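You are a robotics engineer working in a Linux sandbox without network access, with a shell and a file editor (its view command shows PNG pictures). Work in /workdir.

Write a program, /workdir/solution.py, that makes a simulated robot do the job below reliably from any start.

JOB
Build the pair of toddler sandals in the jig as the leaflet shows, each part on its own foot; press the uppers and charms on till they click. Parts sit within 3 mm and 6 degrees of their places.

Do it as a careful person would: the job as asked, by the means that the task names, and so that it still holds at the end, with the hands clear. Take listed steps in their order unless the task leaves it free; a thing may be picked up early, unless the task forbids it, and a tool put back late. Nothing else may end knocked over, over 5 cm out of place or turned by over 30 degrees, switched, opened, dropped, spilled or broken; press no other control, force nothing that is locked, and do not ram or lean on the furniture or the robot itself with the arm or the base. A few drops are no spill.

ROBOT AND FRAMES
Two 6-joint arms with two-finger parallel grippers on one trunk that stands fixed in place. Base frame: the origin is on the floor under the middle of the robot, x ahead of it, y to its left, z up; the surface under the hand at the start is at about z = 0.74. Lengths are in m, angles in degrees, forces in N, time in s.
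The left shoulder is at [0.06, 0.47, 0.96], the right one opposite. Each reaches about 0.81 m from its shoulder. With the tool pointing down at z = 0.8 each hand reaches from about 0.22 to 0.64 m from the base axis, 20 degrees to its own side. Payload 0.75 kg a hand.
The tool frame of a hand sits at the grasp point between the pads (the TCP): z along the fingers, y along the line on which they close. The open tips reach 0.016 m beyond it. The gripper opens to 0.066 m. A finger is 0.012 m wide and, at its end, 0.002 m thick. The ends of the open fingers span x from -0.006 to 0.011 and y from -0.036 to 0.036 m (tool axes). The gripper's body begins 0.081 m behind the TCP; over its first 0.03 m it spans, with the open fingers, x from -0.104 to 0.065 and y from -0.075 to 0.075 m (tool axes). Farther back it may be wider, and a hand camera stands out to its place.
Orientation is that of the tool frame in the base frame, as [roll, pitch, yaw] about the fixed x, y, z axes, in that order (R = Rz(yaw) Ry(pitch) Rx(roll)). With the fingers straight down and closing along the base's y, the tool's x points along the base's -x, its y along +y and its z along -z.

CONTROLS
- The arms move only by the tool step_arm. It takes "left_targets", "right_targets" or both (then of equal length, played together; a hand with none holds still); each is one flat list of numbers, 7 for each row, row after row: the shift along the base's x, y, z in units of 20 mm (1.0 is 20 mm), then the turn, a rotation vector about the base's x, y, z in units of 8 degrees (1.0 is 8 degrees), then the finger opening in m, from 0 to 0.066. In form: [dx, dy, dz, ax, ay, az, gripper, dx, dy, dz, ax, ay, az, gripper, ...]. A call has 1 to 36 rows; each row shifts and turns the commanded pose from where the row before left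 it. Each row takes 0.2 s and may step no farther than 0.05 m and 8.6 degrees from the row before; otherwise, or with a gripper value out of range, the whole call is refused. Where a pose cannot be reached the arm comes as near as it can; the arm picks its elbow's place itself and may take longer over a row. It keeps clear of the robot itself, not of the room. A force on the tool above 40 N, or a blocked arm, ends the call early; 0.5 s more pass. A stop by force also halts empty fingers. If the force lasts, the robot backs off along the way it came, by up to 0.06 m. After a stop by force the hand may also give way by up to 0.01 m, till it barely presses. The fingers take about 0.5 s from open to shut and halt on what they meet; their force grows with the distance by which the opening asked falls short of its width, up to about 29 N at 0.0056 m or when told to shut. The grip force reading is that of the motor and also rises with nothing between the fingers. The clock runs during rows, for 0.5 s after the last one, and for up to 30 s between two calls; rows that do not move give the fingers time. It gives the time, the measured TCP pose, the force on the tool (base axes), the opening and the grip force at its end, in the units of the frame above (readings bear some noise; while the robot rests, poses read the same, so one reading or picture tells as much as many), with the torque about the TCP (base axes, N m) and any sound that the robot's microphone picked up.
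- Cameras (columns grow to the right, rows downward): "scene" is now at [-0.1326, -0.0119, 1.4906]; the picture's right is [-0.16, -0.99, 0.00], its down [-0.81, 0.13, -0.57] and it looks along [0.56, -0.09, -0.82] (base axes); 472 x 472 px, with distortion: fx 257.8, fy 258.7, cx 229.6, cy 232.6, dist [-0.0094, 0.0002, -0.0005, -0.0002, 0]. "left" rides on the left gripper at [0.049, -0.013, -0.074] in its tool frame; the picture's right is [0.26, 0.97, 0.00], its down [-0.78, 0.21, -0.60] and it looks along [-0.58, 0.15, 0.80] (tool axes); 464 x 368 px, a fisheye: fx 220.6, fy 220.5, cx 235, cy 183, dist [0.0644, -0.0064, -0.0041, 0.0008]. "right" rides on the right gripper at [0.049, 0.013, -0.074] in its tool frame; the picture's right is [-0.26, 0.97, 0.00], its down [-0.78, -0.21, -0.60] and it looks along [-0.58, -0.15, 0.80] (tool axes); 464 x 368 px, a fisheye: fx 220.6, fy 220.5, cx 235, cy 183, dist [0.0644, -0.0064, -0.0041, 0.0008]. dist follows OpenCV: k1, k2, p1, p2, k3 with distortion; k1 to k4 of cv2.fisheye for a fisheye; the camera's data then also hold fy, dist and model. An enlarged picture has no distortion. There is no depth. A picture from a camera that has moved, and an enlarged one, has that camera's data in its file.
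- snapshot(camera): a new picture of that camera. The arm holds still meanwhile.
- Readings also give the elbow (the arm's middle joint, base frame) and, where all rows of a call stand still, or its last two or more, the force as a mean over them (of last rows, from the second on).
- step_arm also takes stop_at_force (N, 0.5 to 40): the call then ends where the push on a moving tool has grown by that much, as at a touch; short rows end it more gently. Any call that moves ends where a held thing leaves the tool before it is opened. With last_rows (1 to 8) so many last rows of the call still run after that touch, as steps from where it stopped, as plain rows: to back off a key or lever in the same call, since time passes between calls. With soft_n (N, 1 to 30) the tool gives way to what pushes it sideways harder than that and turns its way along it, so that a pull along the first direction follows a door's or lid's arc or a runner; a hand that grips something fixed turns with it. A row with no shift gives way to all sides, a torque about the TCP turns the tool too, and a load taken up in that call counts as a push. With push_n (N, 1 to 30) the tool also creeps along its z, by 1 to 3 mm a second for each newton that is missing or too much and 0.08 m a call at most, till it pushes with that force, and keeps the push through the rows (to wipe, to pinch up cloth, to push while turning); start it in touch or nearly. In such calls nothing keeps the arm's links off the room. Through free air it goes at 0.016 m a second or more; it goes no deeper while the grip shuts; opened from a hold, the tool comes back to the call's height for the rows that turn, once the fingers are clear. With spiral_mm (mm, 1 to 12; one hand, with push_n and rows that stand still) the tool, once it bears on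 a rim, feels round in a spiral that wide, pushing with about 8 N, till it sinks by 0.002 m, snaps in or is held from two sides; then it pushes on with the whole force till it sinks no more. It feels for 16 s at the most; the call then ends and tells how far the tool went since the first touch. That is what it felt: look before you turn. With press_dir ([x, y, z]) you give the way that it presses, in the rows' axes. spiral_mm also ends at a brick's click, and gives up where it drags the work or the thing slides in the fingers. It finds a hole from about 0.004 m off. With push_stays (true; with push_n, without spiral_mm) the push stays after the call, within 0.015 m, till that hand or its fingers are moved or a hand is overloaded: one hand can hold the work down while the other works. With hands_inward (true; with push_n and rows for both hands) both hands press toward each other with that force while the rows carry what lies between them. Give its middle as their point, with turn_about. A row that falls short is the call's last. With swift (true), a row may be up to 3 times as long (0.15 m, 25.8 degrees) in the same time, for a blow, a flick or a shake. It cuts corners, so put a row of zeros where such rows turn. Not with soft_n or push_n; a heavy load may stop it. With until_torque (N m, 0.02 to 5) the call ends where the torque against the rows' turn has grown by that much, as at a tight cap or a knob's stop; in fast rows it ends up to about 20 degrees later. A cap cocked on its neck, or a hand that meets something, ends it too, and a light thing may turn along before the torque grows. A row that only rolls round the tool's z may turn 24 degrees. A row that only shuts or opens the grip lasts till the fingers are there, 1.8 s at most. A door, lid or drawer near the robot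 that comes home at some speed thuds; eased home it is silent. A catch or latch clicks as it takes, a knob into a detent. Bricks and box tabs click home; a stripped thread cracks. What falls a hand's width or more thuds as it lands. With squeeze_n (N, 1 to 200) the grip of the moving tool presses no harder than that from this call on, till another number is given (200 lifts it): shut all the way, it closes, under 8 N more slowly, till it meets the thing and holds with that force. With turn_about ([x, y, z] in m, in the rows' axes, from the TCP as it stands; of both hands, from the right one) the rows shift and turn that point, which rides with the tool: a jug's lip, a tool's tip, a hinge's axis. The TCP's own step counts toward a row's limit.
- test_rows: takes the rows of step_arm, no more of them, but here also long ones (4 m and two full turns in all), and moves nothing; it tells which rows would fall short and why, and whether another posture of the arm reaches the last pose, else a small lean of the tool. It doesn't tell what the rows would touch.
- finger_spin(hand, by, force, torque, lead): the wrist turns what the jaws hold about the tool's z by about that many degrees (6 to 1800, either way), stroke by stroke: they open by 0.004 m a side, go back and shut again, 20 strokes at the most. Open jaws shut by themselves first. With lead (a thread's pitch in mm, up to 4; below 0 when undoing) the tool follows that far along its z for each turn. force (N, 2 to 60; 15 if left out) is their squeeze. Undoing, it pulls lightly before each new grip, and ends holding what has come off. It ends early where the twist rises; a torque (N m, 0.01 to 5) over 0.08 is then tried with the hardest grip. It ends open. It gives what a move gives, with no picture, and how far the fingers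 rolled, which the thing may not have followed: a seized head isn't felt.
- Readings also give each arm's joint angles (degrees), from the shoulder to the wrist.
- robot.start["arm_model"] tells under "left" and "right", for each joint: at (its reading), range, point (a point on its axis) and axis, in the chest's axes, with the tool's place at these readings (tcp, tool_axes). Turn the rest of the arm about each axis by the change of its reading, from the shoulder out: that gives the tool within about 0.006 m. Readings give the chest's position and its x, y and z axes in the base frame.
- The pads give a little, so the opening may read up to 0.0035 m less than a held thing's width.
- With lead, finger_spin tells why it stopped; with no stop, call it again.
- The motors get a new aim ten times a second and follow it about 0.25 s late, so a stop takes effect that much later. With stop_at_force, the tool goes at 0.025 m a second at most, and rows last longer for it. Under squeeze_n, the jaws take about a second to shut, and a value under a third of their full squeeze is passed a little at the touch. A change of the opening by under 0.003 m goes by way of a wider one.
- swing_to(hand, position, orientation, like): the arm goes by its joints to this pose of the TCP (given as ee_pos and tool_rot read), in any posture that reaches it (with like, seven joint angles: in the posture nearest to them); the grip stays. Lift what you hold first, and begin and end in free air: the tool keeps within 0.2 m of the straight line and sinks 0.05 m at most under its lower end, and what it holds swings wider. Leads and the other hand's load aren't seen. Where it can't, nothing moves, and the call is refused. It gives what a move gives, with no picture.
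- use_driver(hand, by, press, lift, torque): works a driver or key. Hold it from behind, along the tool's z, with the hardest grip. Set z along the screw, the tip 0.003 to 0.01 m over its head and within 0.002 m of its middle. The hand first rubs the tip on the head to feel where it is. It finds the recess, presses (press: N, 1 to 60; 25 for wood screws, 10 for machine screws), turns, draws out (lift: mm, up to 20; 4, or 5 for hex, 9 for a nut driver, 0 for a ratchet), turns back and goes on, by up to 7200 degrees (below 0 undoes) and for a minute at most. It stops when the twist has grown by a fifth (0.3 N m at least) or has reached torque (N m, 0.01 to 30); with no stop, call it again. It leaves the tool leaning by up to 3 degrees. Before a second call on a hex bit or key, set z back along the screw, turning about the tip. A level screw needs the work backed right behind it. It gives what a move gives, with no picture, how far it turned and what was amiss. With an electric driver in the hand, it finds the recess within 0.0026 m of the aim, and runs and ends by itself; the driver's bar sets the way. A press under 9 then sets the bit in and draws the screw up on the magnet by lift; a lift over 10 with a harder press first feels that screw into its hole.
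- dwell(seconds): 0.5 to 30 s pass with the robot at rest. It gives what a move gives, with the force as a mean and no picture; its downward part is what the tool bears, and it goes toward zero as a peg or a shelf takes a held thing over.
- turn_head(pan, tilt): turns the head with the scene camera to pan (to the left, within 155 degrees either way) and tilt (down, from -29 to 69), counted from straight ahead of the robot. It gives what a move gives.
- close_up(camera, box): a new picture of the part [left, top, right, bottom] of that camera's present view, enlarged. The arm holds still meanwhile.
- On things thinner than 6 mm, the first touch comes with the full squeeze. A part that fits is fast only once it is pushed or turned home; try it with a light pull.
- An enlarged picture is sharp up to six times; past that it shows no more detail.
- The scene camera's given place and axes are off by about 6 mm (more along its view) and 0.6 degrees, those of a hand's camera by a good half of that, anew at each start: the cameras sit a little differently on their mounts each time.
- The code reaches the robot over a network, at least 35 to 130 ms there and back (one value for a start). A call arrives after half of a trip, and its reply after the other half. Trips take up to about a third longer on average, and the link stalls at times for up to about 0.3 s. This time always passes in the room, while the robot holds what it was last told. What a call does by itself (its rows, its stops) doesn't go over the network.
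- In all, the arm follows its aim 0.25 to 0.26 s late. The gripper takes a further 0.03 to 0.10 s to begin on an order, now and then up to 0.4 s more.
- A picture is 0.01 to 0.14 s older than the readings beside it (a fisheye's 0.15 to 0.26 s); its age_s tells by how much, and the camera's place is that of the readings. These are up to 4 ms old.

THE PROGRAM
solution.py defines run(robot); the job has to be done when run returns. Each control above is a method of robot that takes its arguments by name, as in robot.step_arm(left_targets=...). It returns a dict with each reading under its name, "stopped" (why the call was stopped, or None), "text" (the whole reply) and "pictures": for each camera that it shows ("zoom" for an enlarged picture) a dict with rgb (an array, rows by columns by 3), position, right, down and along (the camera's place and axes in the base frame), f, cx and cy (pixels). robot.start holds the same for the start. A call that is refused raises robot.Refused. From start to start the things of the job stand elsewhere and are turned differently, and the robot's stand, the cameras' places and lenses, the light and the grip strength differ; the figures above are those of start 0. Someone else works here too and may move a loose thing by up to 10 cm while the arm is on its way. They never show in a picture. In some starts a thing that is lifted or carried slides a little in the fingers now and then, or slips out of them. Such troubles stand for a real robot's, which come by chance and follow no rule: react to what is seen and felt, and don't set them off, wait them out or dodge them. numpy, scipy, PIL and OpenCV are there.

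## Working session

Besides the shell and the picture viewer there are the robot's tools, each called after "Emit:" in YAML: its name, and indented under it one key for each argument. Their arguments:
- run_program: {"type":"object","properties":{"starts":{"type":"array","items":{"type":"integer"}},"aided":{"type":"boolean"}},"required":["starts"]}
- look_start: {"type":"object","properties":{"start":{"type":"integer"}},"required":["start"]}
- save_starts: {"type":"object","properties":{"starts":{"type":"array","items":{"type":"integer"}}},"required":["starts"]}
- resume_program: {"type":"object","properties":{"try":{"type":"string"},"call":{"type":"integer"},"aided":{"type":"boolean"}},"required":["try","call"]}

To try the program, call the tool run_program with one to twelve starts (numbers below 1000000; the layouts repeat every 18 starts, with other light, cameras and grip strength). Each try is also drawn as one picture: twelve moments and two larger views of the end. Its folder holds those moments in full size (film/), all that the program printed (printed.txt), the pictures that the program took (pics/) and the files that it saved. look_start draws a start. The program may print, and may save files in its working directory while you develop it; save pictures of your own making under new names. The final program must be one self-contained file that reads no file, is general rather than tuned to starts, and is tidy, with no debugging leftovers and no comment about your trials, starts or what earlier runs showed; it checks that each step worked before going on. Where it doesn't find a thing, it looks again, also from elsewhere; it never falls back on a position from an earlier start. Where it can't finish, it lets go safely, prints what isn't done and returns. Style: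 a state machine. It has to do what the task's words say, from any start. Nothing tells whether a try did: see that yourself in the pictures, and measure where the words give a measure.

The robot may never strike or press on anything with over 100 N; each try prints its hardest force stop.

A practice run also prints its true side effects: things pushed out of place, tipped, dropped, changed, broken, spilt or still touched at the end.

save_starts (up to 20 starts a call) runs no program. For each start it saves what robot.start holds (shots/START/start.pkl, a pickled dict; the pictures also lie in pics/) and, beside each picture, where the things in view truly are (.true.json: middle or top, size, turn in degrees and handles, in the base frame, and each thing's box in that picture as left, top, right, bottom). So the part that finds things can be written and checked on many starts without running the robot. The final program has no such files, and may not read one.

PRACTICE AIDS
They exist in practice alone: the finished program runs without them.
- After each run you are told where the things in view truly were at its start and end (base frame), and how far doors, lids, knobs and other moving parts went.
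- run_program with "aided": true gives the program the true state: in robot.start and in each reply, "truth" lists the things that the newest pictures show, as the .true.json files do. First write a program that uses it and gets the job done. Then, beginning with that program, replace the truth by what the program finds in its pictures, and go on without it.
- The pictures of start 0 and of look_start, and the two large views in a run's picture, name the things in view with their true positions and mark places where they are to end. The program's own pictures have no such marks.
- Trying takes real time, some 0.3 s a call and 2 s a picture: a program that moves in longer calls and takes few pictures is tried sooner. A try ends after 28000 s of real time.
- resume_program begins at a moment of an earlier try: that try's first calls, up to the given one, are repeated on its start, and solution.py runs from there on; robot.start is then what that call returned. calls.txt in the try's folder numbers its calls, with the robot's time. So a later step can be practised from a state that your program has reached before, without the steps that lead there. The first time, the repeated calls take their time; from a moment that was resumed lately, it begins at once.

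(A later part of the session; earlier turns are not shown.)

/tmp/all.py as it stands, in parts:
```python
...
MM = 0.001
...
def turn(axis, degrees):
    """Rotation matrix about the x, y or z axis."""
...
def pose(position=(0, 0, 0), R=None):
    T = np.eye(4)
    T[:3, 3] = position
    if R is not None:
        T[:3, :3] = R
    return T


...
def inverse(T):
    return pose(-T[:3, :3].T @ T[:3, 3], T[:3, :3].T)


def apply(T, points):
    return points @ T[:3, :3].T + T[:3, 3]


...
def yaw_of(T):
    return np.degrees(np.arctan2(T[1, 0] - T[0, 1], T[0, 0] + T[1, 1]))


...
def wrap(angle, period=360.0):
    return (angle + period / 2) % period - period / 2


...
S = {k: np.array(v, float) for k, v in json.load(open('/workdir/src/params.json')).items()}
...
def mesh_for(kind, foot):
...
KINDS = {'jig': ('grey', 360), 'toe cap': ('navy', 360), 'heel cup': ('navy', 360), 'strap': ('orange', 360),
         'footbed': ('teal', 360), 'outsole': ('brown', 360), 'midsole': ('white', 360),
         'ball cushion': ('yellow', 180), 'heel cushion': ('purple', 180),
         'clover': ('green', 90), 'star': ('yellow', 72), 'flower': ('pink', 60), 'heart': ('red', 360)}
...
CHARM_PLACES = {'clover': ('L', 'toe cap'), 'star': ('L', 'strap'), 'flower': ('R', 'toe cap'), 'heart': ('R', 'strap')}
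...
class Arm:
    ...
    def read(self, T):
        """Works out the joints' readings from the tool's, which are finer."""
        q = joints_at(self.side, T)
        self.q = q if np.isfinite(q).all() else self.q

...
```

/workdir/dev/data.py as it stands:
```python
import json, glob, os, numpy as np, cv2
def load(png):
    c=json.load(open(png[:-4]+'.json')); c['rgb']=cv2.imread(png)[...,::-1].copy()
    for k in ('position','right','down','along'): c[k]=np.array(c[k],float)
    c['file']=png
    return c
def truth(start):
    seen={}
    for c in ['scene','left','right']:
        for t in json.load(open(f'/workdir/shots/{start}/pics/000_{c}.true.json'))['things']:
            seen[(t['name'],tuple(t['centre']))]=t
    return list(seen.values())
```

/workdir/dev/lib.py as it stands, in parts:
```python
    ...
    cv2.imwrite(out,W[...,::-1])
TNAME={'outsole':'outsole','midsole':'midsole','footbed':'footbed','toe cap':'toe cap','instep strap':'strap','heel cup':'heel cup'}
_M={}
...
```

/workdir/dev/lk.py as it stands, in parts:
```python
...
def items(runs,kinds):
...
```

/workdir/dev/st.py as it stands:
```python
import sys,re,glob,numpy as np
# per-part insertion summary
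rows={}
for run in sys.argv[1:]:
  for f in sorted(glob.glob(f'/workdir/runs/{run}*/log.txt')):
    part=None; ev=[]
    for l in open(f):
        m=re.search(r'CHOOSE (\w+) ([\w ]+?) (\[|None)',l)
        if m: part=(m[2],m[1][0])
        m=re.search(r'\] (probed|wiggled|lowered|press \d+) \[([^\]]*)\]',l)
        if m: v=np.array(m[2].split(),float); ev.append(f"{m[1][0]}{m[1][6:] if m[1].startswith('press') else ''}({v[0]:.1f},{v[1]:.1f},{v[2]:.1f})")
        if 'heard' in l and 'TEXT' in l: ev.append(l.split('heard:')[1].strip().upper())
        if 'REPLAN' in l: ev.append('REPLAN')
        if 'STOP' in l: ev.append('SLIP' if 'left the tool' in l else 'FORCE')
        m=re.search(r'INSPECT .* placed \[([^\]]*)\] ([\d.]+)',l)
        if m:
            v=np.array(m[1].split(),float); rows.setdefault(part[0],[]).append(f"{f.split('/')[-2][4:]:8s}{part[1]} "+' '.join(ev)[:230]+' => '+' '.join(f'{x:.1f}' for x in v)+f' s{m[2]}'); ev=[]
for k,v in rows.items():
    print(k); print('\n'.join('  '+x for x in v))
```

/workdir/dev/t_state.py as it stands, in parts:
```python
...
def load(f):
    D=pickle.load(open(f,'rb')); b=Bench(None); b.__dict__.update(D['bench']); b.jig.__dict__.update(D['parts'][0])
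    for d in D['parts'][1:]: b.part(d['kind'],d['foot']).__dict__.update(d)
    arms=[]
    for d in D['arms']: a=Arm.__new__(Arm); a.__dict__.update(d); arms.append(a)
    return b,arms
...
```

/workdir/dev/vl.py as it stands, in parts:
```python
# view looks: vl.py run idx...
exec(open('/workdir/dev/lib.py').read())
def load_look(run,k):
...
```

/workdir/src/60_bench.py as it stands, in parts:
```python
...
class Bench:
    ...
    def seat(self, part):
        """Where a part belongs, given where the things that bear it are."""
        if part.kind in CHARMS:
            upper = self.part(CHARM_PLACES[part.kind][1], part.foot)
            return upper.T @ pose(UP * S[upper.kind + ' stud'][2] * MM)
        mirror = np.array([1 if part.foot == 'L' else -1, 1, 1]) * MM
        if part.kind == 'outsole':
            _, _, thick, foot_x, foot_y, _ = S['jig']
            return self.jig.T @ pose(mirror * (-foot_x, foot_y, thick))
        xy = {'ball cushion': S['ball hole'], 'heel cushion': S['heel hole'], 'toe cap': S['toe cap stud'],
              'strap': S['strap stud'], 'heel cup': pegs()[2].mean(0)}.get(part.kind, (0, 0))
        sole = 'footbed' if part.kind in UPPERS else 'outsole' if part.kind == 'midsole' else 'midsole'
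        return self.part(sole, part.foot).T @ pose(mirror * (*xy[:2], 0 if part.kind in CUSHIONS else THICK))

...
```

```bash
cd /workdir; sed -n '703,735p;751,781p;850,880p' runs/030_start30/log.txt | grep -v refresh | cut -c1-200
```

```text
[834 1596s 2181r] CHOOSE right flower [('right', 36, 1.0, [0.35, 0.03], 21), ('right', 36, 1.4, [0.62, -0.06], 21)]
[838 1607s 2190r] look#156 right blur 2.5 d [ 0.39 -0.87 -0.21 -0.06 -0.08 -0.06] Ljig:0.86/42 Lfoot:1.00/12 Lheel:0.96/24 Rhear:1.00/22
      focus 0.98/185 moved [-0.47 -1.18 -0.    0.   -0.   -0.15] true-est [-2.07  0.38  0.  ] yaw 0.1 tilt 0
[841 1611s 2195r] look#157 right blur 2.0 d [ 0.56 -0.26 -0.68  0.01 -0.07 -0.02] Ljig:0.38/32 Rhear:0.97/29
      focus 0.79/192 moved [-0.33  0.16 -0.    0.   -0.    0.08] true-est [-1.72  0.5   0.  ] yaw -0.0 tilt 0
      settle [1.36 0.98]
      settle [1.35 0.37]
[845 1619s 2199r] at grasp 0.4 [ 0.31 -0.22 -0.26  0.12  0.15 -0.  ] [ 0.2 -0.7  0.1]
[846 1620s 2199r] gripped 0.0191 0.0206 20.1
[850 1629s 2216r] look#158 right blur 2.5 d [ 0.26  0.66  1.15  0.06 -0.17 -0.  ] Ljig:0.86/229 Louts:0.96/26 Lfoot:0.91/35 Rfoot:0.88/41 Ltoe :0.95/65 Rtoe :0.59/124 Rheel:0.60/53 Lstra:0.63/19 Rstra
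      held 0.93/160 moved [-0.9  -1.05 -0.02 -0.01  0.03 -0.42] true-est [-4.49 -0.57  1.04] yaw 0.3 tilt 1
[853 1637s 2231r] look#159 right blur 1.4 d [-0.16 -0.19 -0.29 -0.03  0.02 -0.  ] Ljig:0.85/202 Louts:0.95/21 Lfoot:1.00/22 Rfoot:1.00/12 Ltoe :0.81/70 Rtoe :0.56/242 Rheel:0.35/48 Lstra:0.84/49 Rstra
      held 0.96/157 moved [ 0.18  0.16 -0.01 -0.    0.03 -0.05] true-est [-4.01 -0.02  1.68] yaw -0.2 tilt 1
      settle [0.74 1.21 0.95]
   [857] TEXT heard: snap
[857 1651s 2243r] probed [ 0.6  -0.89 -6.04] [1.7 2.1 3.7] True
   [858] TEXT heard: pop
[862 1657s 2262r] look#160 right blur 1.2 d [-0.2   0.08 -0.35 -0.16 -0.12  0.08] Ljig:0.75/131 Lfoot:0.93/14 Rfoot:0.81/124 Ltoe :0.94/51 Rtoe :0.82/673 Rheel:0.61/76 Lstra:0.85/20 Rstra:0.79/136 Lcl
      focus 0.97/164 moved [ 0.18  0.49 -2.09 -0.36  0.2  -0.39] true-est [-3.03  0.25  2.26] yaw 0.0 tilt 0
[862 1657s 2262r] INSPECT right flower placed [ 0.18  0.49 -2.09 -0.36  0.2  -0.39] 0.97 True 8
[862 1657s 2262r] CHOOSE right toe cap [('right', 35, 6.2, [0.62, -0.06], 61), ('right', 35, 5.1, [0.62, -0.06], 61)]
[864 1666s 2269r] look#161 right blur 2.4 d [ 0.02  0.3   0.35 -0.03 -0.17  0.14] Ljig:0.86/214 Louts:0.86/49 Lfoot:0.96/53 Rfoot:0.95/40 Ltoe :0.93/14 Lheel:0.71/75 Rheel:0.61/95 Lstra:0.71/35 Rstra:
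      focus 0.72/148 moved [-0.21  0.51  0.71  0.32 -0.31 -0.08] true-est [-3.66 -0.49 -1.09] yaw 0.0 tilt 0
[866 1670s 2275r] look#162 right blur 1.3 d [-0.23 -0.29  0.1   0.03 -0.01 -0.06] Ljig:0.81/228 Louts:0.84/45 Lfoot:1.00/34 Rfoot:0.89/35 Ltoe :0.82/17 Lheel:0.96/46 Rheel:0.43/97 Rstra:0.88/196 Rflow
      focus 0.86/187 moved [-0.1   0.1  -0.12 -0.07 -0.09 -0.  ] true-est [-3.78 -0.61 -0.96] yaw 0.0 tilt 0
      settle [2.33 1.06]
      settle [1.85 0.63]
[870 1680s 2280r] at grasp 0.4 [-0.21 -0.21 -0.65  0.13 -0.08  0.02] [-0.9  0.1  0.1]
   [871] TEXT heard: snap
[871 1681s 2285r] gripped 0.059 0.061 20.2
[876 1687s 2304r] look#163 right blur 1.1 d [ 0.9  -0.08  0.02  0.06  0.11 -0.12] Ljig:0.81/411 Louts:0.79/117 Lfoot:0.80/88 Rfoot:0.94/70 Ltoe :0.73/44 Lheel:0.77/74 Rheel:0.62/97 Lstra:0.92/52 Rstra
      focus 0.76/517 moved [-0.75  0.03  0.77 -0.71 -0.2   0.11] true-est [-3.67 -0.05 -0.99] yaw -0.2 tilt 0
[876 1687s 2304r] INSPECT right toe cap placed [-0.75  0.03  0.77 -0.71 -0.2   0.11] 0.76 True 9
[895 1727s 2351r] CHOOSE right heart [('right', 36, 0.5, [0.32, -0.01], 18), ('right', 36, 0.6, [0.57, -0.07], 18)]
[899 1738s 2362r] look#168 right blur 2.5 d [ 0.42 -1.91  2.14  0.02  0.18  0.46] Ljig:0.94/18
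      focus 0.96/165 moved [-1.78 -0.99  0.    0.    0.   -0.67] true-est [-0.07  1.03 -0.  ] yaw 0.7 tilt 0
[902 1742s 2367r] look#169 right blur 2.3 d [ 0.39 -0.06 -0.15 -0.01 -0.05 -0.01] 
      focus 0.88/172 moved [-0.15  0.36 -0.    0.    0.   -0.03] true-est [ 0.07  0.67 -0.  ] yaw 0.7 tilt 0
      settle [0.57]
      settle [1.26 0.77]
[905 1748s 2370r] at grasp -1.0 [-0.63 -0.55  0.75 -0.1   0.1   0.17] [ 0.9  0.8 -0.9]
[906 1749s 2371r] gripped 0.0174 0.0181 19.9
[910 1756s 2387r] look#170 right blur 2.5 d [-0.54  0.6   0.17  0.12 -0.04  0.08] Ljig:0.71/248 Louts:0.96/111 Lfoot:0.98/127 Rfoot:0.98/170 Ltoe :0.74/86 Rtoe :0.78/276 Lheel:0.78/86 Rheel:0.60/40 Ls
      held 0.80/132 moved [ 0.73 -0.81 -0.01  0.01  0.01 -0.05] 
[913 1765s 2405r] look#171 right blur 1.3 d [ 0.17 -0.09  0.4  -0.06  0.06 -0.06] Ljig:0.73/181 Louts:0.92/83 Lfoot:1.00/95 Rfoot:0.97/177 Ltoe :0.71/101 Rtoe :0.66/369 Lheel:0.74/98 Rheel:0.93/14 Lst
      held 0.82/128 moved [-0.07  0.13 -0.02  0.02  0.    0.56] 
      settle [1.65 1.55 1.6  0.78]
[918 1781s 2425r] probed [1.04 1.73 0.12] [-0.4 -0.1  3.3] False
[924 1792s 2463r] wiggled [-0.98 -0.03  0.31] [-2.3 -1.7  3.5] False
[925 1794s 2471r] probed [0.66 1.69 0.38] [-1.6  0.3  3. ] False
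[931 1804s 2519r] wiggled [-0.41  0.78  0.39] [0.1 0.7 3.2] False
[932 1806s 2529r] probed [1.62 1.87 0.24] [1.  2.1 3. ] False
[932 1806s 2529r] BACK OFF 1
[936 1812s 2548r] look#172 right blur 1.3 d [-0.14  0.18 -0.08  0.07 -0.03  0.06] Ljig:0.71/239 Louts:0.96/112 Lfoot:0.98/126 Rfoot:0.96/167 Ltoe :0.66/99 Rtoe :0.79/263 Lheel:0.76/84 Rheel:0.85/27 Ls
      held 0.79/131 moved [ 0.08 -0.13 -0.01  0.01  0.01 -0.69] 
[939 1821s 2568r] look#173 right blur 1.3 d [-0.25  0.12  0.01 -0.06  0.07 -0.07] Ljig:0.79/207 Louts:0.99/87 Lfoot:0.99/95 Rfoot:0.95/187 Ltoe :0.74/98 Rtoe :0.61/357 Lheel:0.73/101 Rheel:0.79/19 Lst
      held 0.77/130 moved [-0.07  0.22 -0.02  0.02  0.    0.18] 
      settle [1.46 0.97 1.4  2.26 1.86]
[945 1838s 2591r] probed [0.39 2.15 0.05] [-3.  -0.4  3. ] False
[951 1849s 2635r] wiggled [-1.26  0.5   0.14] [-2.6 -1.3  2.5] False
[952 1851s 2642r] probed [ 0.67  1.97 -0.14] [-0.7  0.3  3.7] False
[958 1862s 2672r] wiggled [-0.86  0.7   0.02] [-2.3  0.3  4. ] False
[959 1864s 2677r] probed [0.09 2.05 0.25] [ 0.2 -0.6  1.9] False
[959 1864s 2677r] BACK OFF 2
[1096 2145s 3294r] CHOOSE right heart [('right', 30, 1.6, [0.32, -0.54], 20), ('right', 30, 1.7, [0.57, -0.07], 20)]
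[1099 2149s 3299r] look#188 right blur 2.7 d [-0.09  0.02  0.23 -0.08 -0.03 -0.04] 
      focus 0.96/157 moved [ 0.26  0.02  0.   -0.    0.    0.11] true-est [-5.86  0.92  0.  ] yaw -0.5 tilt 0
[1102 2152s 3303r] look#189 right blur 2.7 d [-0.04  0.04 -0.16 -0.01 -0.02 -0.01] 
      focus 0.95/168 moved [-0.32 -0.02 -0.   -0.    0.   -0.05] true-est [-5.54  0.95  0.  ] yaw -0.5 tilt 0
      settle [1.07]
      settle [1.56 0.78]
[1105 2158s 3308r] at grasp 0.6 [ 0.28 -0.63 -0.53  0.13 -0.32 -0.03] [ 1.  -1.2  0.2]
[1106 2159s 3309r] gripped 0.0183 0.0197 19.9
[1110 2166s 3325r] look#190 right blur 2.5 d [-0.94  0.85  0.25  0.17  0.19  0.22] Ljig:0.77/273 Louts:0.90/98 Lfoot:0.98/94 Rfoot:0.98/143 Ltoe :0.87/61 Rtoe :0.78/241 Lheel:0.73/106 Rheel:0.24/37 Ls
      held 0.94/154 moved [ 0.5  -0.56 -0.    0.01 -0.   -0.57] 
[1113 2175s 3341r] look#191 right blur 1.3 d [ 0.02  0.13 -0.03  0.01 -0.07 -0.07] Ljig:0.70/217 Louts:0.97/59 Lfoot:0.97/77 Rfoot:0.94/118 Ltoe :0.57/30 Rtoe :0.62/275 Lheel:0.75/110 Rheel:0.85/34 Ls
      held 0.90/157 moved [-0.09 -0.09 -0.    0.   -0.   -0.08] 
      settle [2.7  3.18 2.81 2.7  2.71]
[1119 2192s 3373r] probed [-0.59  0.34 -0.31] [1.8 1.5 2.8] False
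[1125 2202s 3407r] wiggled [-2.33 -0.9  -0.21] [-3.4 -2.6  5.6] False
[1126 2205s 3414r] probed [-0.78  0.73 -0.11] [1.1 1.4 0.9] False
[1132 2215s 3451r] wiggled [-1.84 -0.9  -0.52] [-2.5 -1.7  5.8] False
   [1133] TEXT heard: snap
[1133 2217s 3459r] probed [ 0.05 -2.77 -3.81] [-0.3 -1.2  0.5] True
NEW KEYS {'right hand out of reach, approached as far as the arm can': "row 1 (row 1: the arm can't take that pose from this posture; short by 0.0 m and 3.0 degrees)"}
stopped: the arm fell short
[1142 2227s 3478r] SEARCH missing []
both sandals are built
```

View /workdir/runs/030_start30/film.png

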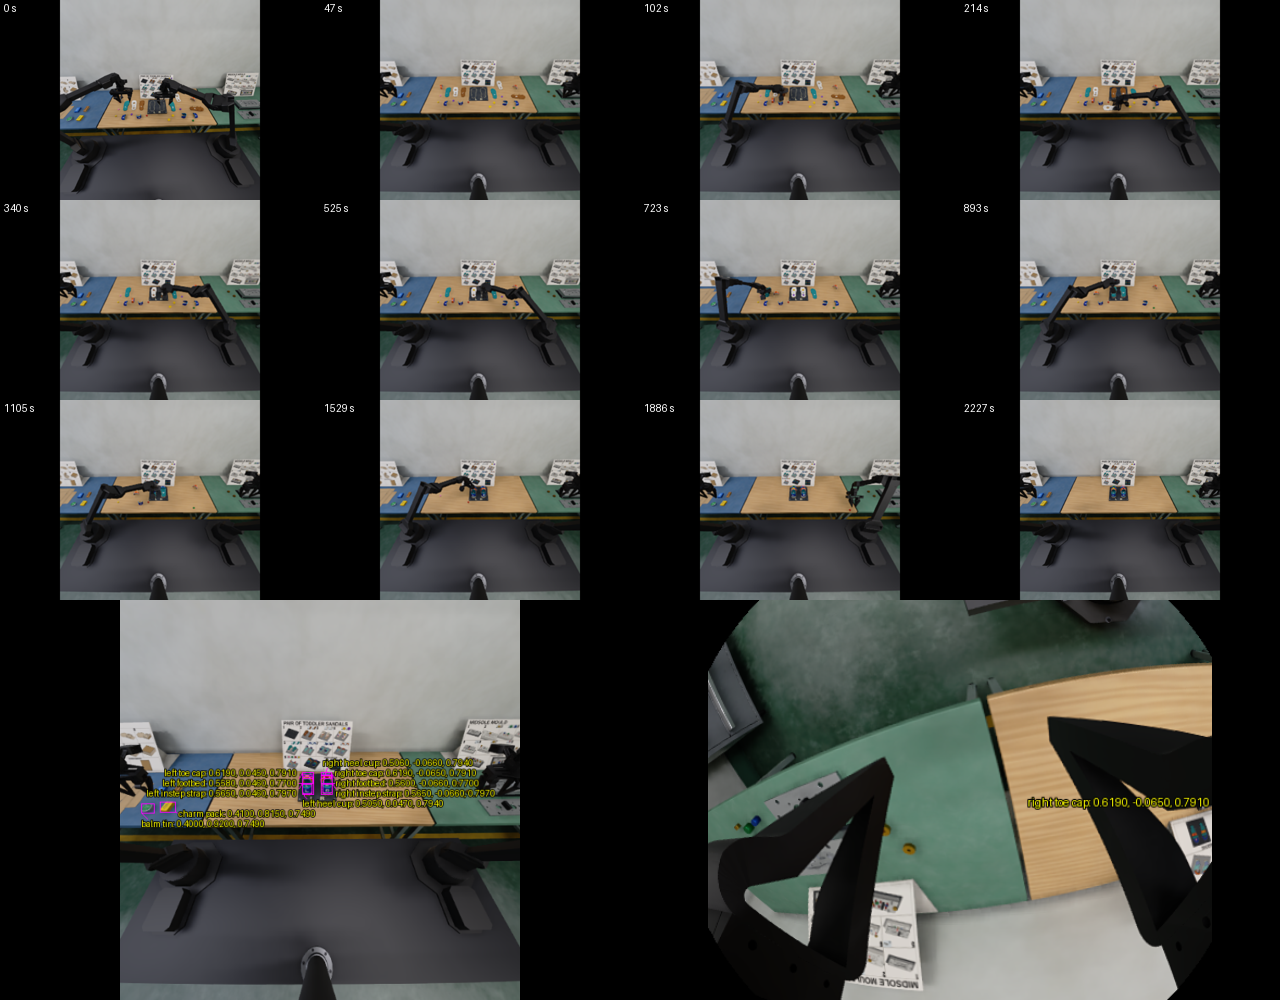

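```bash
cd /workdir; cat dev/vl.py; cat > /tmp/t.py <<'EOF'
exec(open('/workdir/dev/lib.py').read())
for i in (141,142,143,159,163,170,171,173,177,181,191):
    D=pickle.load(open(f'/workdir/runs/030_start30/looks/{i:03d}.pkl','rb')); tr=D['truth']; tr=tr.get('things',tr) if isinstance(tr,dict) else tr
    out=[]
    for kind,foot,shape,state,T0,T,doubt in D['parts']:
        if kind in('jig',) or state!='placed': continue
        for t in tr:
            n=t['name']
            if (n.replace('instep ','')==('left ' if foot=='L' else 'right ')+kind or n==kind+' charm') and kind in('strap','toe cap','footbed','heel cup','star','flower'):
                out.append(f"{foot}{kind[:4]} {np.round((np.array(t['centre'])-apply(T,mesh_for(*shape).middle))/MM,1)} {wrap(t['yaw']-yaw_of(T),KINDS[kind][1]):.1f}")
    print(i,D['hand'],D['held'] and D['held'][0],' | '.join(out))
    if D['held'] and D['held'][0][0]=='heart':
        for t in tr:
            if 'heart' in t['name']: print('    heart',(np.array(t['centre'])-apply(D['eye']@D['held'][2],mesh_for('heart','L').middle))/MM)
        print('    q',D['q'])
EOF
python3 /tmp/t.py; sed -n 589,625p runs/030_start30/log.txt | grep -v refresh | cut -c1-200 | tail -22
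```

```text
# view looks: vl.py run idx...
exec(open('/workdir/dev/lib.py').read())
def load_look(run,k):
    D=pickle.load(open(f'/workdir/runs/{run}/looks/{k:03d}.pkl','rb')); pics=[]
    for d in D['pics']:
        p=Picture.__new__(Picture); p.__dict__.update(d,_maps={}); p.rgb=(p.raw*(p.gain/255)).astype(np.float32); pics.append(p)
    D['pictures']=pics
    D['bodies']=[Body(mesh_for(*shape),T1,doubt) for kind,foot,shape,state,T0,T1,doubt in D['parts']]
    D['carried']=[Body(fingers_mesh(D['width']),np.eye(4),carried=True,mute=True)]
    if D['held']: D['carried'].append(Body(mesh_for(*D['held'][0]),D['held'][2],D['held'][3],carried=True))
    return D
if __name__=='__main__':
    ims=[];lab=[]
    for k in map(int,sys.argv[2:]):
        D=load_look(sys.argv[1],k)
        for p in D['pictures']: ims.append(overlay(p,D['eye'],D['bodies']+D['carried'],2)); lab.append(k)
    n=len(ims); sheet(ims,'/tmp/a.png',1 if n==1 else 2 if n<=4 else 3,928 if n<=2 else 760 if n<=4 else 560,lab)
141 left None Lfoot [-2.8  0.1  0.2] -0.2 | Rfoot [-3.8  0.2  0.1] -0.5 | Lheel [-3.7 -1.3 -0.1] -0.4 | Rheel [-4.4  0.6 -0.1] -0.1
142 left None Lfoot [-2.8  0.1  0.2] -0.2 | Rfoot [-3.8  0.2  0.1] -0.5 | Lheel [-3.7 -1.3 -0.1] -0.4 | Rheel [-4.4  0.6 -0.1] -0.1
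143 left ('clover', 'L') Lfoot [-2.8 -0.3  0.2] -0.1 | Rfoot [-3.8  0.2  0.1] -0.5 | Ltoe  [-3.  -1.3 -0.3] 0.3 | Rtoe  [-4.4 -0.1 -0.3] -0.3 | Lheel [-3.8 -1.7 -0.1] -0.4 | Rheel [-4.4  0.6 -0.1] -0.1 | Lstra [-3.7 -1.4  0.7] -0.8 | Rstra [-3.4  0.1  0.7] -0.5
159 right ('flower', 'L') Lfoot [-3.7  0.1  0.2] -0.2 | Rfoot [-4.2  0.1  0.1] -0.3 | Ltoe  [-2.9 -0.7 -0.3] -0.1 | Rtoe  [-4.   0.  -0.3] -0.4 | Lheel [-3.9 -1.7 -0.1] -0.4 | Lstra [-3.1 -1.2  0.7] -0.8 | Rstra [-3.5  0.1  0.7] -0.7 | Lstar [-2.1 -1.   1.2] -0.5
163 right None Lfoot [-3.8 -0.2  0.2] -0.2 | Rfoot [-3.5  0.1  0.1] -0.0 | Ltoe  [-2.9 -0.7 -0.3] 0.2 | Rtoe  [-3.7 -0.  -1. ] -0.2 | Lheel [-3.5 -1.3 -0.1] -0.5 | Lstra [-3.1 -0.9  0.7] -0.6 | Rstra [-4.1 -0.1  0.7] -0.8 | Lstar [-2.1 -1.1  1.2] -0.5 | Rflow [-4.4 -0.4  0.2] -0.1
170 right ('heart', 'L') Lfoot [-3.7 -0.1  0.2] -0.3 | Rfoot [-3.5  0.1  0.1] 0.1 | Ltoe  [-2.9 -0.9 -0.3] 0.2 | Rtoe  [-3.5 -0.1 -0.3] -0.3 | Lheel [-3.6 -1.1 -0.1] -0.7 | Lstra [-3.2 -1.   0.7] -0.2 | Rstra [-4.2  0.   0.7] -0.4 | Lstar [-2.3 -1.3  1.2] -0.4 | Rflow [-3.9 -0.3  0.2] -0.0
    q [ 35.06  41.58  66.6   15.2   37.93 154.73]
171 right ('heart', 'L') Lfoot [-3.6  0.   0.2] -0.2 | Rfoot [-3.7  0.3  0.1] 0.1 | Ltoe  [-2.8 -0.9 -0.3] 0.1 | Rtoe  [-3.7  0.  -0.3] -0.2 | Lheel [-3.5 -0.9 -0.1] -0.7 | Lstra [-3.3 -1.   0.7] -0.3 | Rstra [-4.2  0.1  0.7] -0.4 | Lstar [-2.4 -1.3  1.2] -0.4 | Rflow [-4.1 -0.1  0.2] -0.1
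    q [ 35.01  45.93  68.78  17.03  31.47 152.94]
173 right ('heart', 'L') Lfoot [-3.6  0.1  0.2] -0.3 | Rfoot [-3.8  0.4  0.1] 0.1 | Ltoe  [-2.8 -0.8 -0.3] 0.1 | Rtoe  [-3.8 -0.  -0.3] -0.3 | Lheel [-3.4 -0.7 -0.1] -0.8 | Lstra [-3.3 -1.   0.7] -0.2 | Rstra [-4.2  0.2  0.7] -0.4 | Lstar [-2.4 -1.4  1.2] -0.6 | Rflow [-4.2 -0.1  0.2] -0.2
    q [ 35.11  45.91  68.73  17.26  31.67 152.93]
177 right None 
181 right ('heart', 'L') Lfoot [-3.8 -0.3  0.2] -0.2 | Rfoot [-3.9  0.4  0.1] 0.1 | Ltoe  [-2.9 -0.2 -0.3] 0.4 | Rtoe  [-3.8  0.2 -0.3] -0.4 | Lheel [-3.4 -0.8 -0.1] -0.4 | Lstra [-3.4 -1.   0.7] -0.2 | Rstra [-4.4  0.4  0.7] -0.4 | Lstar [-2.1 -1.3  1.2] -0.4 | Rflow [-4.   0.1  0.2] -0.3
    q [26.91 57.93 47.28 45.09 61.98 97.02]
191 right ('heart', 'L') Lfoot [-3.7 -0.1  0.2] -0.3 | Rfoot [-3.8  0.5  0.1] -0.0 | Ltoe  [-3.1 -0.4 -0.3] 0.4 | Rtoe  [-3.8  0.4 -0.3] -0.2 | Lheel [-3.4 -0.8 -0.1] -0.4 | Lstra [-3.4 -1.   0.7] -0.2 | Rstra [-4.3  0.5  0.7] -0.6 | Lstar [-2.3 -1.2  1.2] -0.1 | Rflow [-4.2  0.1  0.2] -0.5
    q [ 31.8   53.42  51.49  25.2   55.16 125.53]
[710 1347s 1815r] INSPECT right strap loose [ 2.06 -1.93  0.   -0.    0.   -0.15] 0.86 False 5
[710 1347s 1815r] CHOOSE right strap [('right', 30, 0.7, [0.36, -0.17], 58), ('right', 30, 0.5, [0.57, -0.07], 58)]
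[712 1352s 1819r] look#131 right blur 2.6 d [-0.3  -0.08  0.28 -0.03  0.09  0.06] Ljig:0.88/82 Routs:0.95/22 Rfoot:1.00/21 Rheel:0.93/15
      focus 0.87/149 moved [ 0.37 -0.07  0.   -0.   -0.   -0.  ] true-est [-2.96  1.06 -0.5 ] yaw 0.2 tilt 0
[714 1355s 1823r] look#132 right blur 2.0 d [-0.15 -0.13  0.03 -0.03  0.04 -0.04] Ljig:0.62/24
      focus 0.94/221 moved [ 0.38  0.03  0.   -0.    0.   -0.04] true-est [-3.31  0.9  -0.5 ] yaw 0.2 tilt 0
      settle [1.94 1.77 1.88]
[717 1361s 1827r] at grasp -0.6 [-1.59 -1.02 -0.27  0.33 -0.09 -0.15] [ 0.   0.  -0.3]
[718 1363s 1828r] gripped 0.0594 0.0581 20.3
[721 1371s 1839r] look#133 right blur 2.5 d [ 0.38  0.11  0.49  0.07 -0.15  0.06] Ljig:0.95/188 Lfoot:1.00/21 Rfoot:0.95/22 Ltoe :0.75/106 Rtoe :0.97/78 Rheel:0.62/105 Lstra:0.93/45
      held 0.88/261 moved [-0.49 -1.86 -0.23 -0.87  0.17  0.58] true-est [-3.82 -0.04 -0.19] yaw 0.2 tilt 1
[724 1376s 1855r] look#134 right blur 1.4 d [ 0.12 -0.15  0.4  -0.06 -0.02  0.02] Ljig:0.78/365 Louts:0.79/75 Lfoot:1.00/69 Rfoot:0.36/152 Ltoe :0.76/290 Rtoe :0.87/496 Rheel:0.48/309 Lstra:0.90/225
      held 0.79/505 moved [-0.63  0.9  -0.4   0.01 -0.77 -1.65] true-est [-4.23 -0.67  0.  ] yaw -0.1 tilt 1
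      settle [2.16 1.85 1.03]
[728 1392s 1866r] probed [ 1.07  0.98 -0.36] [-3.1 -2.7  0.7] False
[729 1394s 1870r] wiggled [-2.04 -1.57 -4.61] [ 6.6  5.6 -1.7] False
[730 1395s 1874r] probed [-1.61 -1.2  -5.2 ] [-0.3  0.3  0.5] False
   [731] TEXT heard: snap
[731 1396s 1877r] press 5 [-0.31 -0.13  0.3 ] [2.5 2.1 6. ] 0.0588 True 6
[736 1402s 1893r] look#135 right blur 1.1 d [ 0.28 -0.   -0.16  0.04  0.02 -0.01] Ljig:0.77/440 Louts:0.73/84 Lfoot:0.98/45 Rfoot:0.91/201 Ltoe :0.72/101 Rtoe :0.78/530 Rheel:0.50/235 Lstra:0.83/53
      focus 0.75/502 moved [ 0.23 -0.5   0.78 -0.59 -0.26 -0.1 ] true-est [-3.62 -0.02 -0.1 ] yaw -0.5 tilt 0
[736 1402s 1893r] INSPECT right strap placed [ 0.23 -0.5   0.78 -0.59 -0.26 -0.1 ] 0.75 True 6
```

```bash
cd /workdir; python3 dev/st.py 024 025 026 028 030 | awk '/^(heart|star|flower|clover)/{p=1} /^(outsole|midsole|footbed|ball|heel|toe|strap)/{p=0} p' | cut -c1-250; python3 dev/vl.py 030_start30 171 191
```

```text
clover
  start10 l SNAP p(1.4,-0.2,-3.8) => 0.2 0.6 0.5 -1.4 0.5 -0.3 s0.98
  start11 l p(1.4,-1.3,-1.2) SNAP w(-0.6,1.0,-4.5) => -0.1 0.5 0.0 -0.6 -1.1 0.3 s0.77
  start8  l SNAP p(0.2,-0.8,-4.6) => 0.6 -0.0 0.5 -0.0 -3.9 -0.1 s0.94
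  start9  l REPLAN p(-0.0,-0.3,-6.6) SNAP p5(-0.1,0.2,-3.8) => -0.4 0.4 -0.1 -0.5 0.6 -0.1 s0.93
  start13 l SNAP p(1.0,0.2,-3.9) => 0.4 0.1 0.1 -0.5 -0.1 0.2 s0.96
  start14 l p(0.0,-0.2,-2.9) SNAP w(-0.4,-0.9,-4.7) => 0.0 -0.2 -0.1 -0.4 1.7 0.2 s0.98
  start36 l SNAP p(-0.8,0.7,-4.4) => 0.1 -0.1 0.3 1.4 2.2 -0.2 s0.98
  start39 l p(1.8,1.9,-1.0) SNAP w(-0.8,-0.6,-4.4) => 0.1 -0.2 0.1 -3.4 -2.8 0.2 s0.96
  start42 l p(0.7,-0.6,-4.6) SNAP p5(1.1,-0.2,-0.9) => 0.0 0.2 0.1 -0.3 -2.6 -0.4 s0.93
  start30 l p(0.6,-0.7,-1.7) SNAP w(-1.0,0.6,-5.2) => 0.2 0.3 0.5 -0.5 0.8 0.1 s0.75
  start52 l p(0.5,0.6,-3.9) SNAP p5(0.4,1.4,-0.3) => 0.3 -0.0 0.0 0.1 1.0 0.1 s0.97
star
  start10 l p(0.7,0.8,-4.3) SNAP p5(-0.4,0.4,-3.2) => 0.7 0.8 1.2 -4.8 3.6 0.4 s0.87
  start11 l p(1.1,-2.4,0.8) SNAP w(-1.1,0.6,-2.4) => 1.3 -0.4 2.1 1.1 -0.0 -0.3 s0.99
  start8  l p(2.8,-1.3,1.1) SNAP w(-0.4,0.8,-1.7) => -0.9 1.4 2.2 -1.2 1.2 -0.1 s0.95
  start9  l p(2.8,-1.9,-0.5) SNAP w(-0.8,0.7,-3.5) => -0.2 -1.3 1.7 1.5 -1.5 0.1 s0.86
  start13 l SNAP p(0.7,1.1,-2.9) => -0.8 1.4 2.1 -0.5 0.4 0.2 s1.0
  start14 l SNAP p(0.1,0.7,-3.9) => -1.2 1.6 1.7 3.4 4.7 0.4 s0.99
  start36 l p(1.8,-1.3,0.6) SNAP w(-0.5,2.0,-2.3) => 0.0 -1.1 2.0 4.2 -0.4 0.0 s0.97
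  start39 l SNAP, POP p(-0.6,0.9,-2.3) p5(-0.4,0.3,2.1) p10(-0.4,0.2,2.0) p16(-0.2,0.2,1.9) p22(-0.3,0.2,1.6) SNAP => -0.8 -0.3 2.4 -0.3 0.7 0.4 s0.99
  start42 l p(0.1,0.6,-5.1) SNAP p5(0.1,1.0,-1.8) => 1.1 -0.9 2.3 0.3 1.1 0.2 s0.88
  start30 l p(1.9,-1.9,1.0) SNAP w(-0.7,1.6,-2.9) => 1.3 -0.4 2.1 2.1 -0.1 0.1 s0.92
  start52 l SNAP p(0.4,1.7,-3.2) => 1.3 0.8 1.8 4.4 0.4 -0.1 s0.95
flower
  start10 r p(1.0,-0.4,-4.5) SNAP, POP p5(0.9,-0.7,-1.8) p10(1.3,-1.0,-2.2) p16(1.4,-0.9,-2.4) p22(1.3,-1.0,-4.0) SNAP => -0.1 -0.5 -2.1 -0.3 0.2 1.2 s0.98
  start11 r SNAP p(0.9,-0.8,-5.5) => -0.0 0.3 -2.2 0.2 0.0 0.3 s0.98
  start8  r p(1.0,0.2,-2.7) w(0.5,0.1,-3.1) p(1.2,0.1,-2.6) SNAP w(-1.4,-0.9,-5.7) => 0.0 0.2 -2.0 0.0 -0.1 -0.6 s0.98
  start9  r SNAP p(0.3,-0.4,-5.3) => -0.1 0.4 -2.0 0.3 -0.1 -0.4 s0.99
  start13 r SNAP p(0.4,-0.8,-3.9) => -0.1 0.4 -2.0 0.4 0.7 0.2 s0.99
  start14 r p(-0.2,-0.3,-5.1) SNAP p5(-0.3,-0.7,-2.3) => -0.3 -0.3 -2.5 -0.4 0.2 0.0 s0.98
  start36 r SNAP p(-1.0,0.2,-5.9) => 0.5 0.2 -2.0 0.1 -0.1 -0.1 s0.97
  start39 r p(0.4,0.1,-4.1) SNAP p5(-0.2,-1.0,-2.1) => -0.2 0.2 -2.4 0.2 0.2 0.2 s0.98
  start42 r p(-0.2,0.6,-4.4) SNAP p5(0.3,0.1,-0.5) => -0.1 0.0 -1.9 0.2 -0.3 -0.3 s0.95
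  start30 r SNAP p(0.6,-0.9,-6.0) POP => 0.2 0.5 -2.1 -0.4 0.2 -0.4 s0.97
  start52 r p(1.2,1.2,-4.3) SNAP p5(0.7,1.0,-0.5) => -0.2 -0.1 -2.2 -0.4 0.1 0.2 s0.98
heart
  start10 r p(2.4,1.3,0.1) w(-0.2,0.3,0.1) p(2.0,0.1,-1.5) SNAP w(0.9,-2.1,-2.5) POP => 0.9 0.9 0.7 0.9 3.7 -0.6 s0.91
  start11 r p(1.0,0.9,-0.1) SNAP w(0.8,-2.5,-3.3) POP => 1.9 0.5 0.1 0.3 1.0 -0.1 s0.94
  start8  r p(1.6,1.7,-0.2) w(-0.1,1.1,-0.6) p(1.6,2.3,-0.3) w(-0.3,1.2,-0.6) p(1.4,1.6,-0.5) p(0.8,0.5,-0.3) SNAP w(-1.3,-2.8,-3.4) => 1.2 0.2 0.2 -0.5 2.2 -0.1 s0.94
  start9  r p(0.9,0.5,-0.2) SNAP w(1.6,-1.2,-3.8) => 1.3 0.4 0.8 -0.6 0.5 0.2 s0.91
  start13 r p(3.0,1.7,0.2) SNAP w(0.9,-1.3,-2.7) => 0.9 0.6 0.8 -0.6 1.8 -0.3 s0.91
  start14 r p(1.9,1.6,0.1) SNAP w(-1.1,-2.8,-3.1) => 1.6 0.4 1.3 -0.0 0.3 0.5 s0.95
  start36 r SNAP p(-0.3,-0.3,-5.1) => 0.5 0.7 0.4 0.8 4.5 0.1 s0.96
  start39 r p(1.5,1.4,-0.9) w(-0.7,2.1,-0.6) p(0.7,2.8,-0.8) w(-0.8,2.0,-0.7) p(0.7,3.0,-0.6) p(1.9,1.7,-0.7) w(0.2,1.1,-0.7) p(2.0,1.8,-0.7) SNAP w(0.1,-1.5,-3.6) => 1.1 0.8 0.8 0.1 1.2 0.8 s0.95
  start42 r SNAP p(1.4,-0.4,-4.5) => 1.2 1.0 0.7 -0.0 0.4 -0.1 s0.86
  start52 r SNAP p(0.2,0.1,-4.2) => 1.1 0.9 1.0 0.0 0.6 0.5 s0.95
```

View /tmp/a.png

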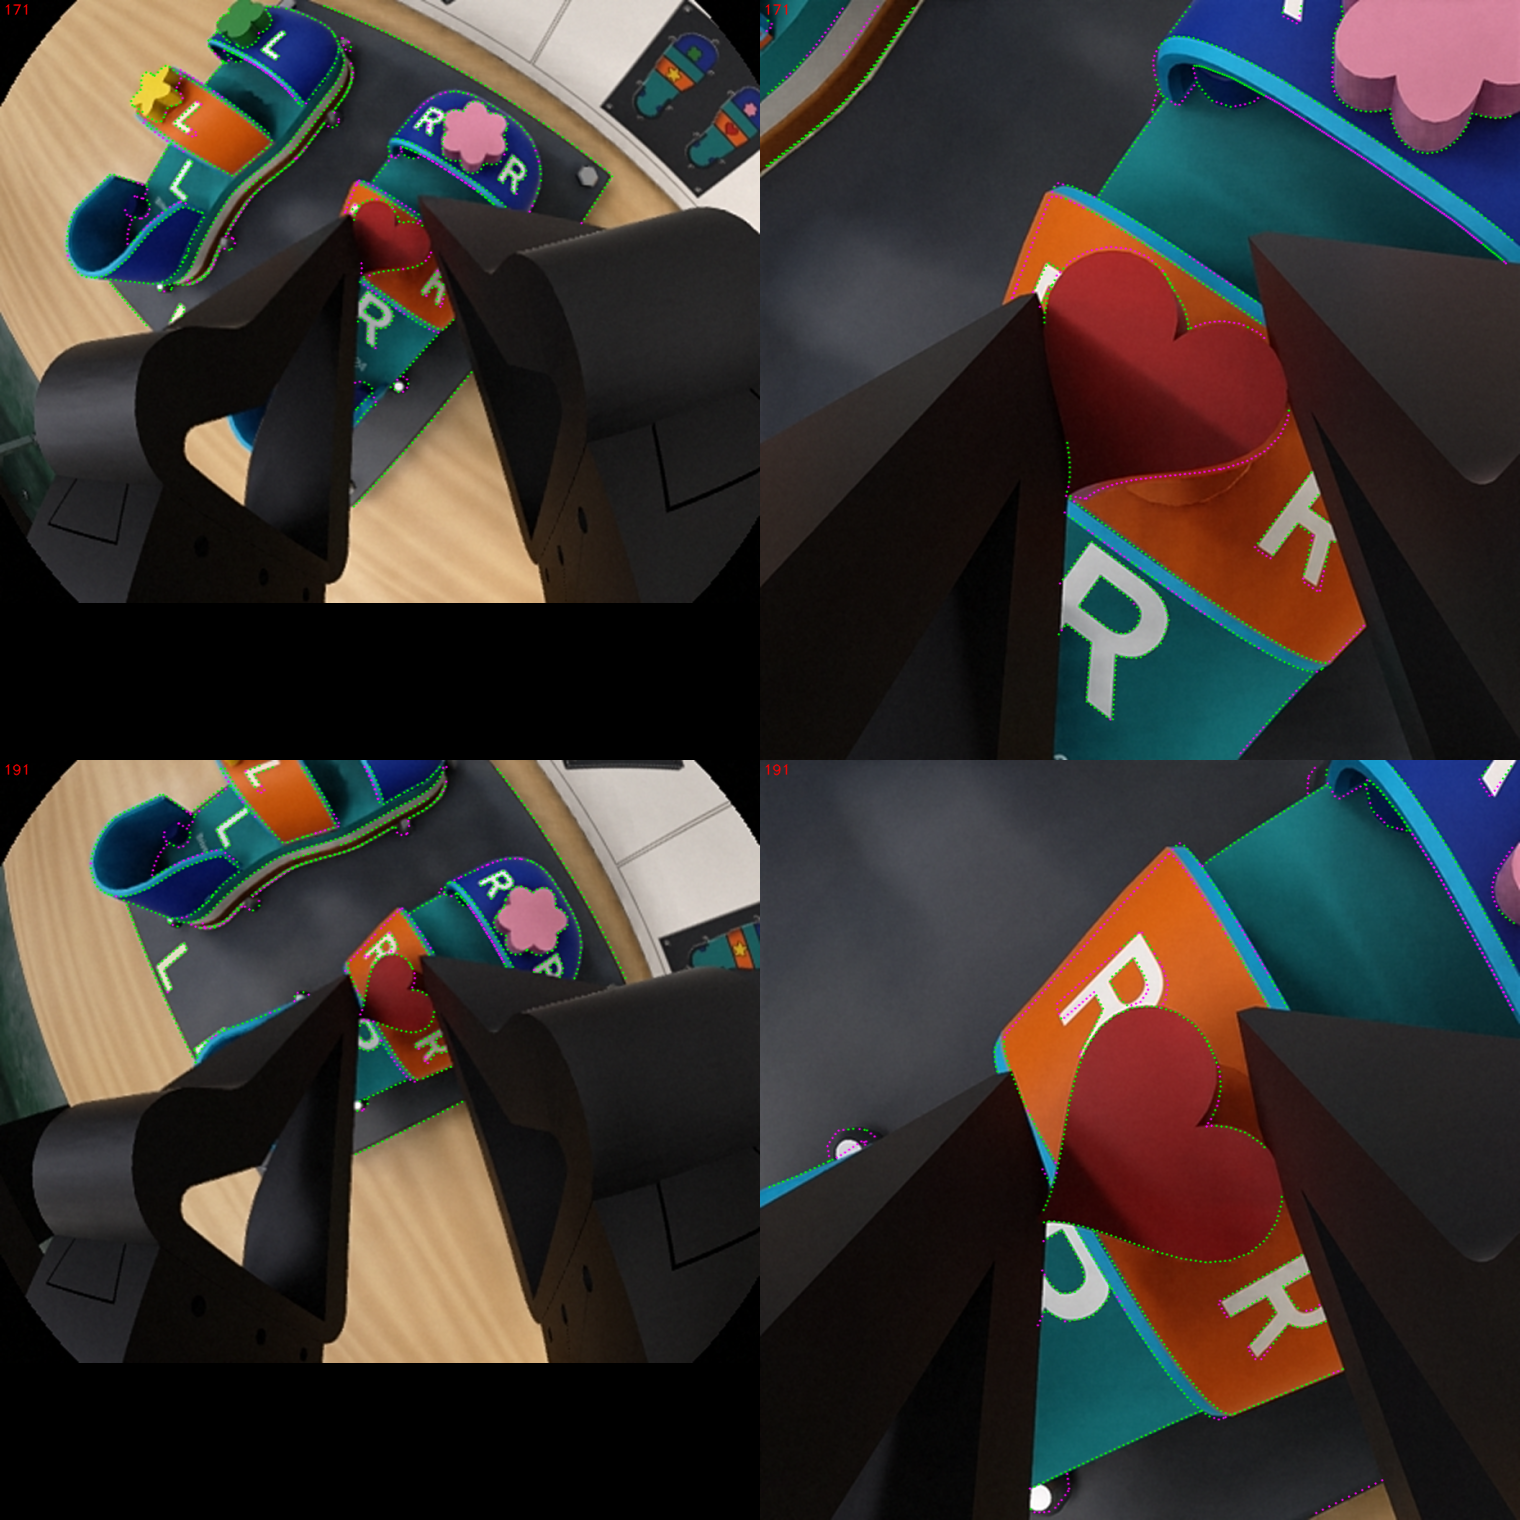

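```bash
cd /workdir; cat > /tmp/t.py <<'EOF'
exec(open('/workdir/dev/lib.py').read())
res={}
for run in glob.glob('/workdir/runs/0[23]*_start*/looks'):
    fs=sorted(glob.glob(run+'/*.pkl'))
    if len(fs)<120: continue
    for f in fs[-25::6]:
        D=pickle.load(open(f,'rb')); tr=D['truth']
        if not tr: continue
        tr=tr.get('things',tr) if isinstance(tr,dict) else tr; N={t['name']:t for t in tr}
        def P(t,kind,foot):
            R=turn('z',t['yaw']); return pose(np.array(t['centre'])-R@mesh_for(kind,foot).middle,R)
        for charm,(foot,upper) in CHARM_PLACES.items():
            side='left ' if foot=='L' else 'right '
            c=N.get(charm+' charm'); u=N.get(side+upper.replace('strap','instep strap')); fb=N.get(side+'footbed')
            if c and u and fb and c['centre'][2]>0.8 and c['tilt']<2 and np.hypot(*(np.array(c['centre'])-u['centre'])[:2])<0.015 and c['centre'][2]<(0.8095 if upper=='toe cap' else 0.8205):
                F=P(fb,'footbed',foot); m=np.array([1 if foot=='L' else -1,1,1])
                res.setdefault(charm,[]).append(np.r_[(inverse(F)@P(c,charm,'L'))[:3,3]*m/MM,(inverse(F)@P(u,upper,foot))[:3,3]*m/MM])
for k,v in res.items(): print(k,len(v),np.median(v,0),np.std(v,0),mesh_for(k,'L').middle/MM)
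print(S['strap stud'],S['toe cap stud'])
EOF
python3 /tmp/t.py; sed -n 60,100p src/20_mesh.py
```

```text
clover 46 [ 1.12 50.93 38.03  1.59 51.57  7.53] [63.74 73.54  0.73 64.   74.15  9.58] [ 0. -0.  4.]
star 27 [-1.41  6.02 49.03  0.18  6.12  8.53] [0.45 0.47 0.   0.43 0.63 0.  ] [0.   0.91 4.  ]
flower 11 [ 1.25 49.96 38.06  1.7  50.6   7.56] [0.59 0.48 0.   0.58 0.48 0.  ] [ 0. -0.  4.]
heart 1 [-0.88  6.58 49.06  0.18  6.12  8.56] [0. 0. 0. 0. 0. 0.] [ 0.   -1.65  4.  ]
[ 0.    5.76 40.  ] [ 0.8  50.75 30.  ]
                self.edges.append((a, d, c, index[i, (j - 1) % n]) if closed or j else (a, d, -1, -1))
            if not closed:
                self.edges.append((index[i, n], index[i + 1, n], -1, -1))

    def sheet(self, loop, place, colour, drawn=False):
        """A filled polygon, put at a height or mapped onto a surface by a function."""
        index = self._add(place(loop) if callable(place) else ring(loop, place))
        contour = loop.astype(np.float32)
        for triangle in Delaunay(loop, qhull_options='QJ').simplices:
            if cv2.pointPolygonTest(contour, tuple(loop[triangle].mean(0)), True) > 1e-3:
                self.faces.append(tuple(index[triangle]))
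                self.colours.append(COLOUR[colour])
        if drawn:
            self.edges += [(a, b, -1, -1) for a, b in zip(index, np.roll(index, -1))]

    def prism(self, loop, low, high, colour, side=None):
        self.skin([ring(loop, low), ring(loop, high)], side or colour)
        self.sheet(loop, high, colour)

    def post(self, centre, profile, colour, n=10):
        """A round post with a profile of (radius, height) pairs."""
        self.skin([ring(oval(centre, r, n=n), z) for r, z in profile], colour)
        self.sheet(oval(centre, profile[-1][0], n=n), profile[-1][1], colour)

    def letter(self, foot, layout, place, colour, ground):
        """Prints L or R so that it reads rightly once the mesh of a right foot is mirrored."""
        x, y, height, width, slant = layout
        stretch = np.array([(width if foot == 'L' else -width, 0), (slant, height)])
        for k, name in enumerate(['glyph L'] if foot == 'L' else ['glyph R', 'glyph R eye']):
            points = subdivide(S[name].reshape(-1, 2) / 20, 2 if foot == 'R' else 3) @ stretch + (x, y)
            self.sheet(points, lambda xy: place(xy, 0.06 * (k + 1)), ground if k else colour, drawn=True)

    def finish(self, foot='L', origin=(0, 0, 0)):
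        self.vertices = (np.concatenate(self.vertices) - origin) * MM * ((1, 1, 1) if foot == 'L' else (-1, 1, 1))
        self.faces, self.colours, self.edges = np.array(self.faces), np.array(self.colours), np.array(self.edges)
        self.low, self.high = self.vertices.min(0), self.vertices.max(0)
        self.middle = (self.low + self.high) / 2
        self.radius = np.linalg.norm(self.vertices - self.middle, axis=1).max()
        return self

    @lru_cache(maxsize=None)
```

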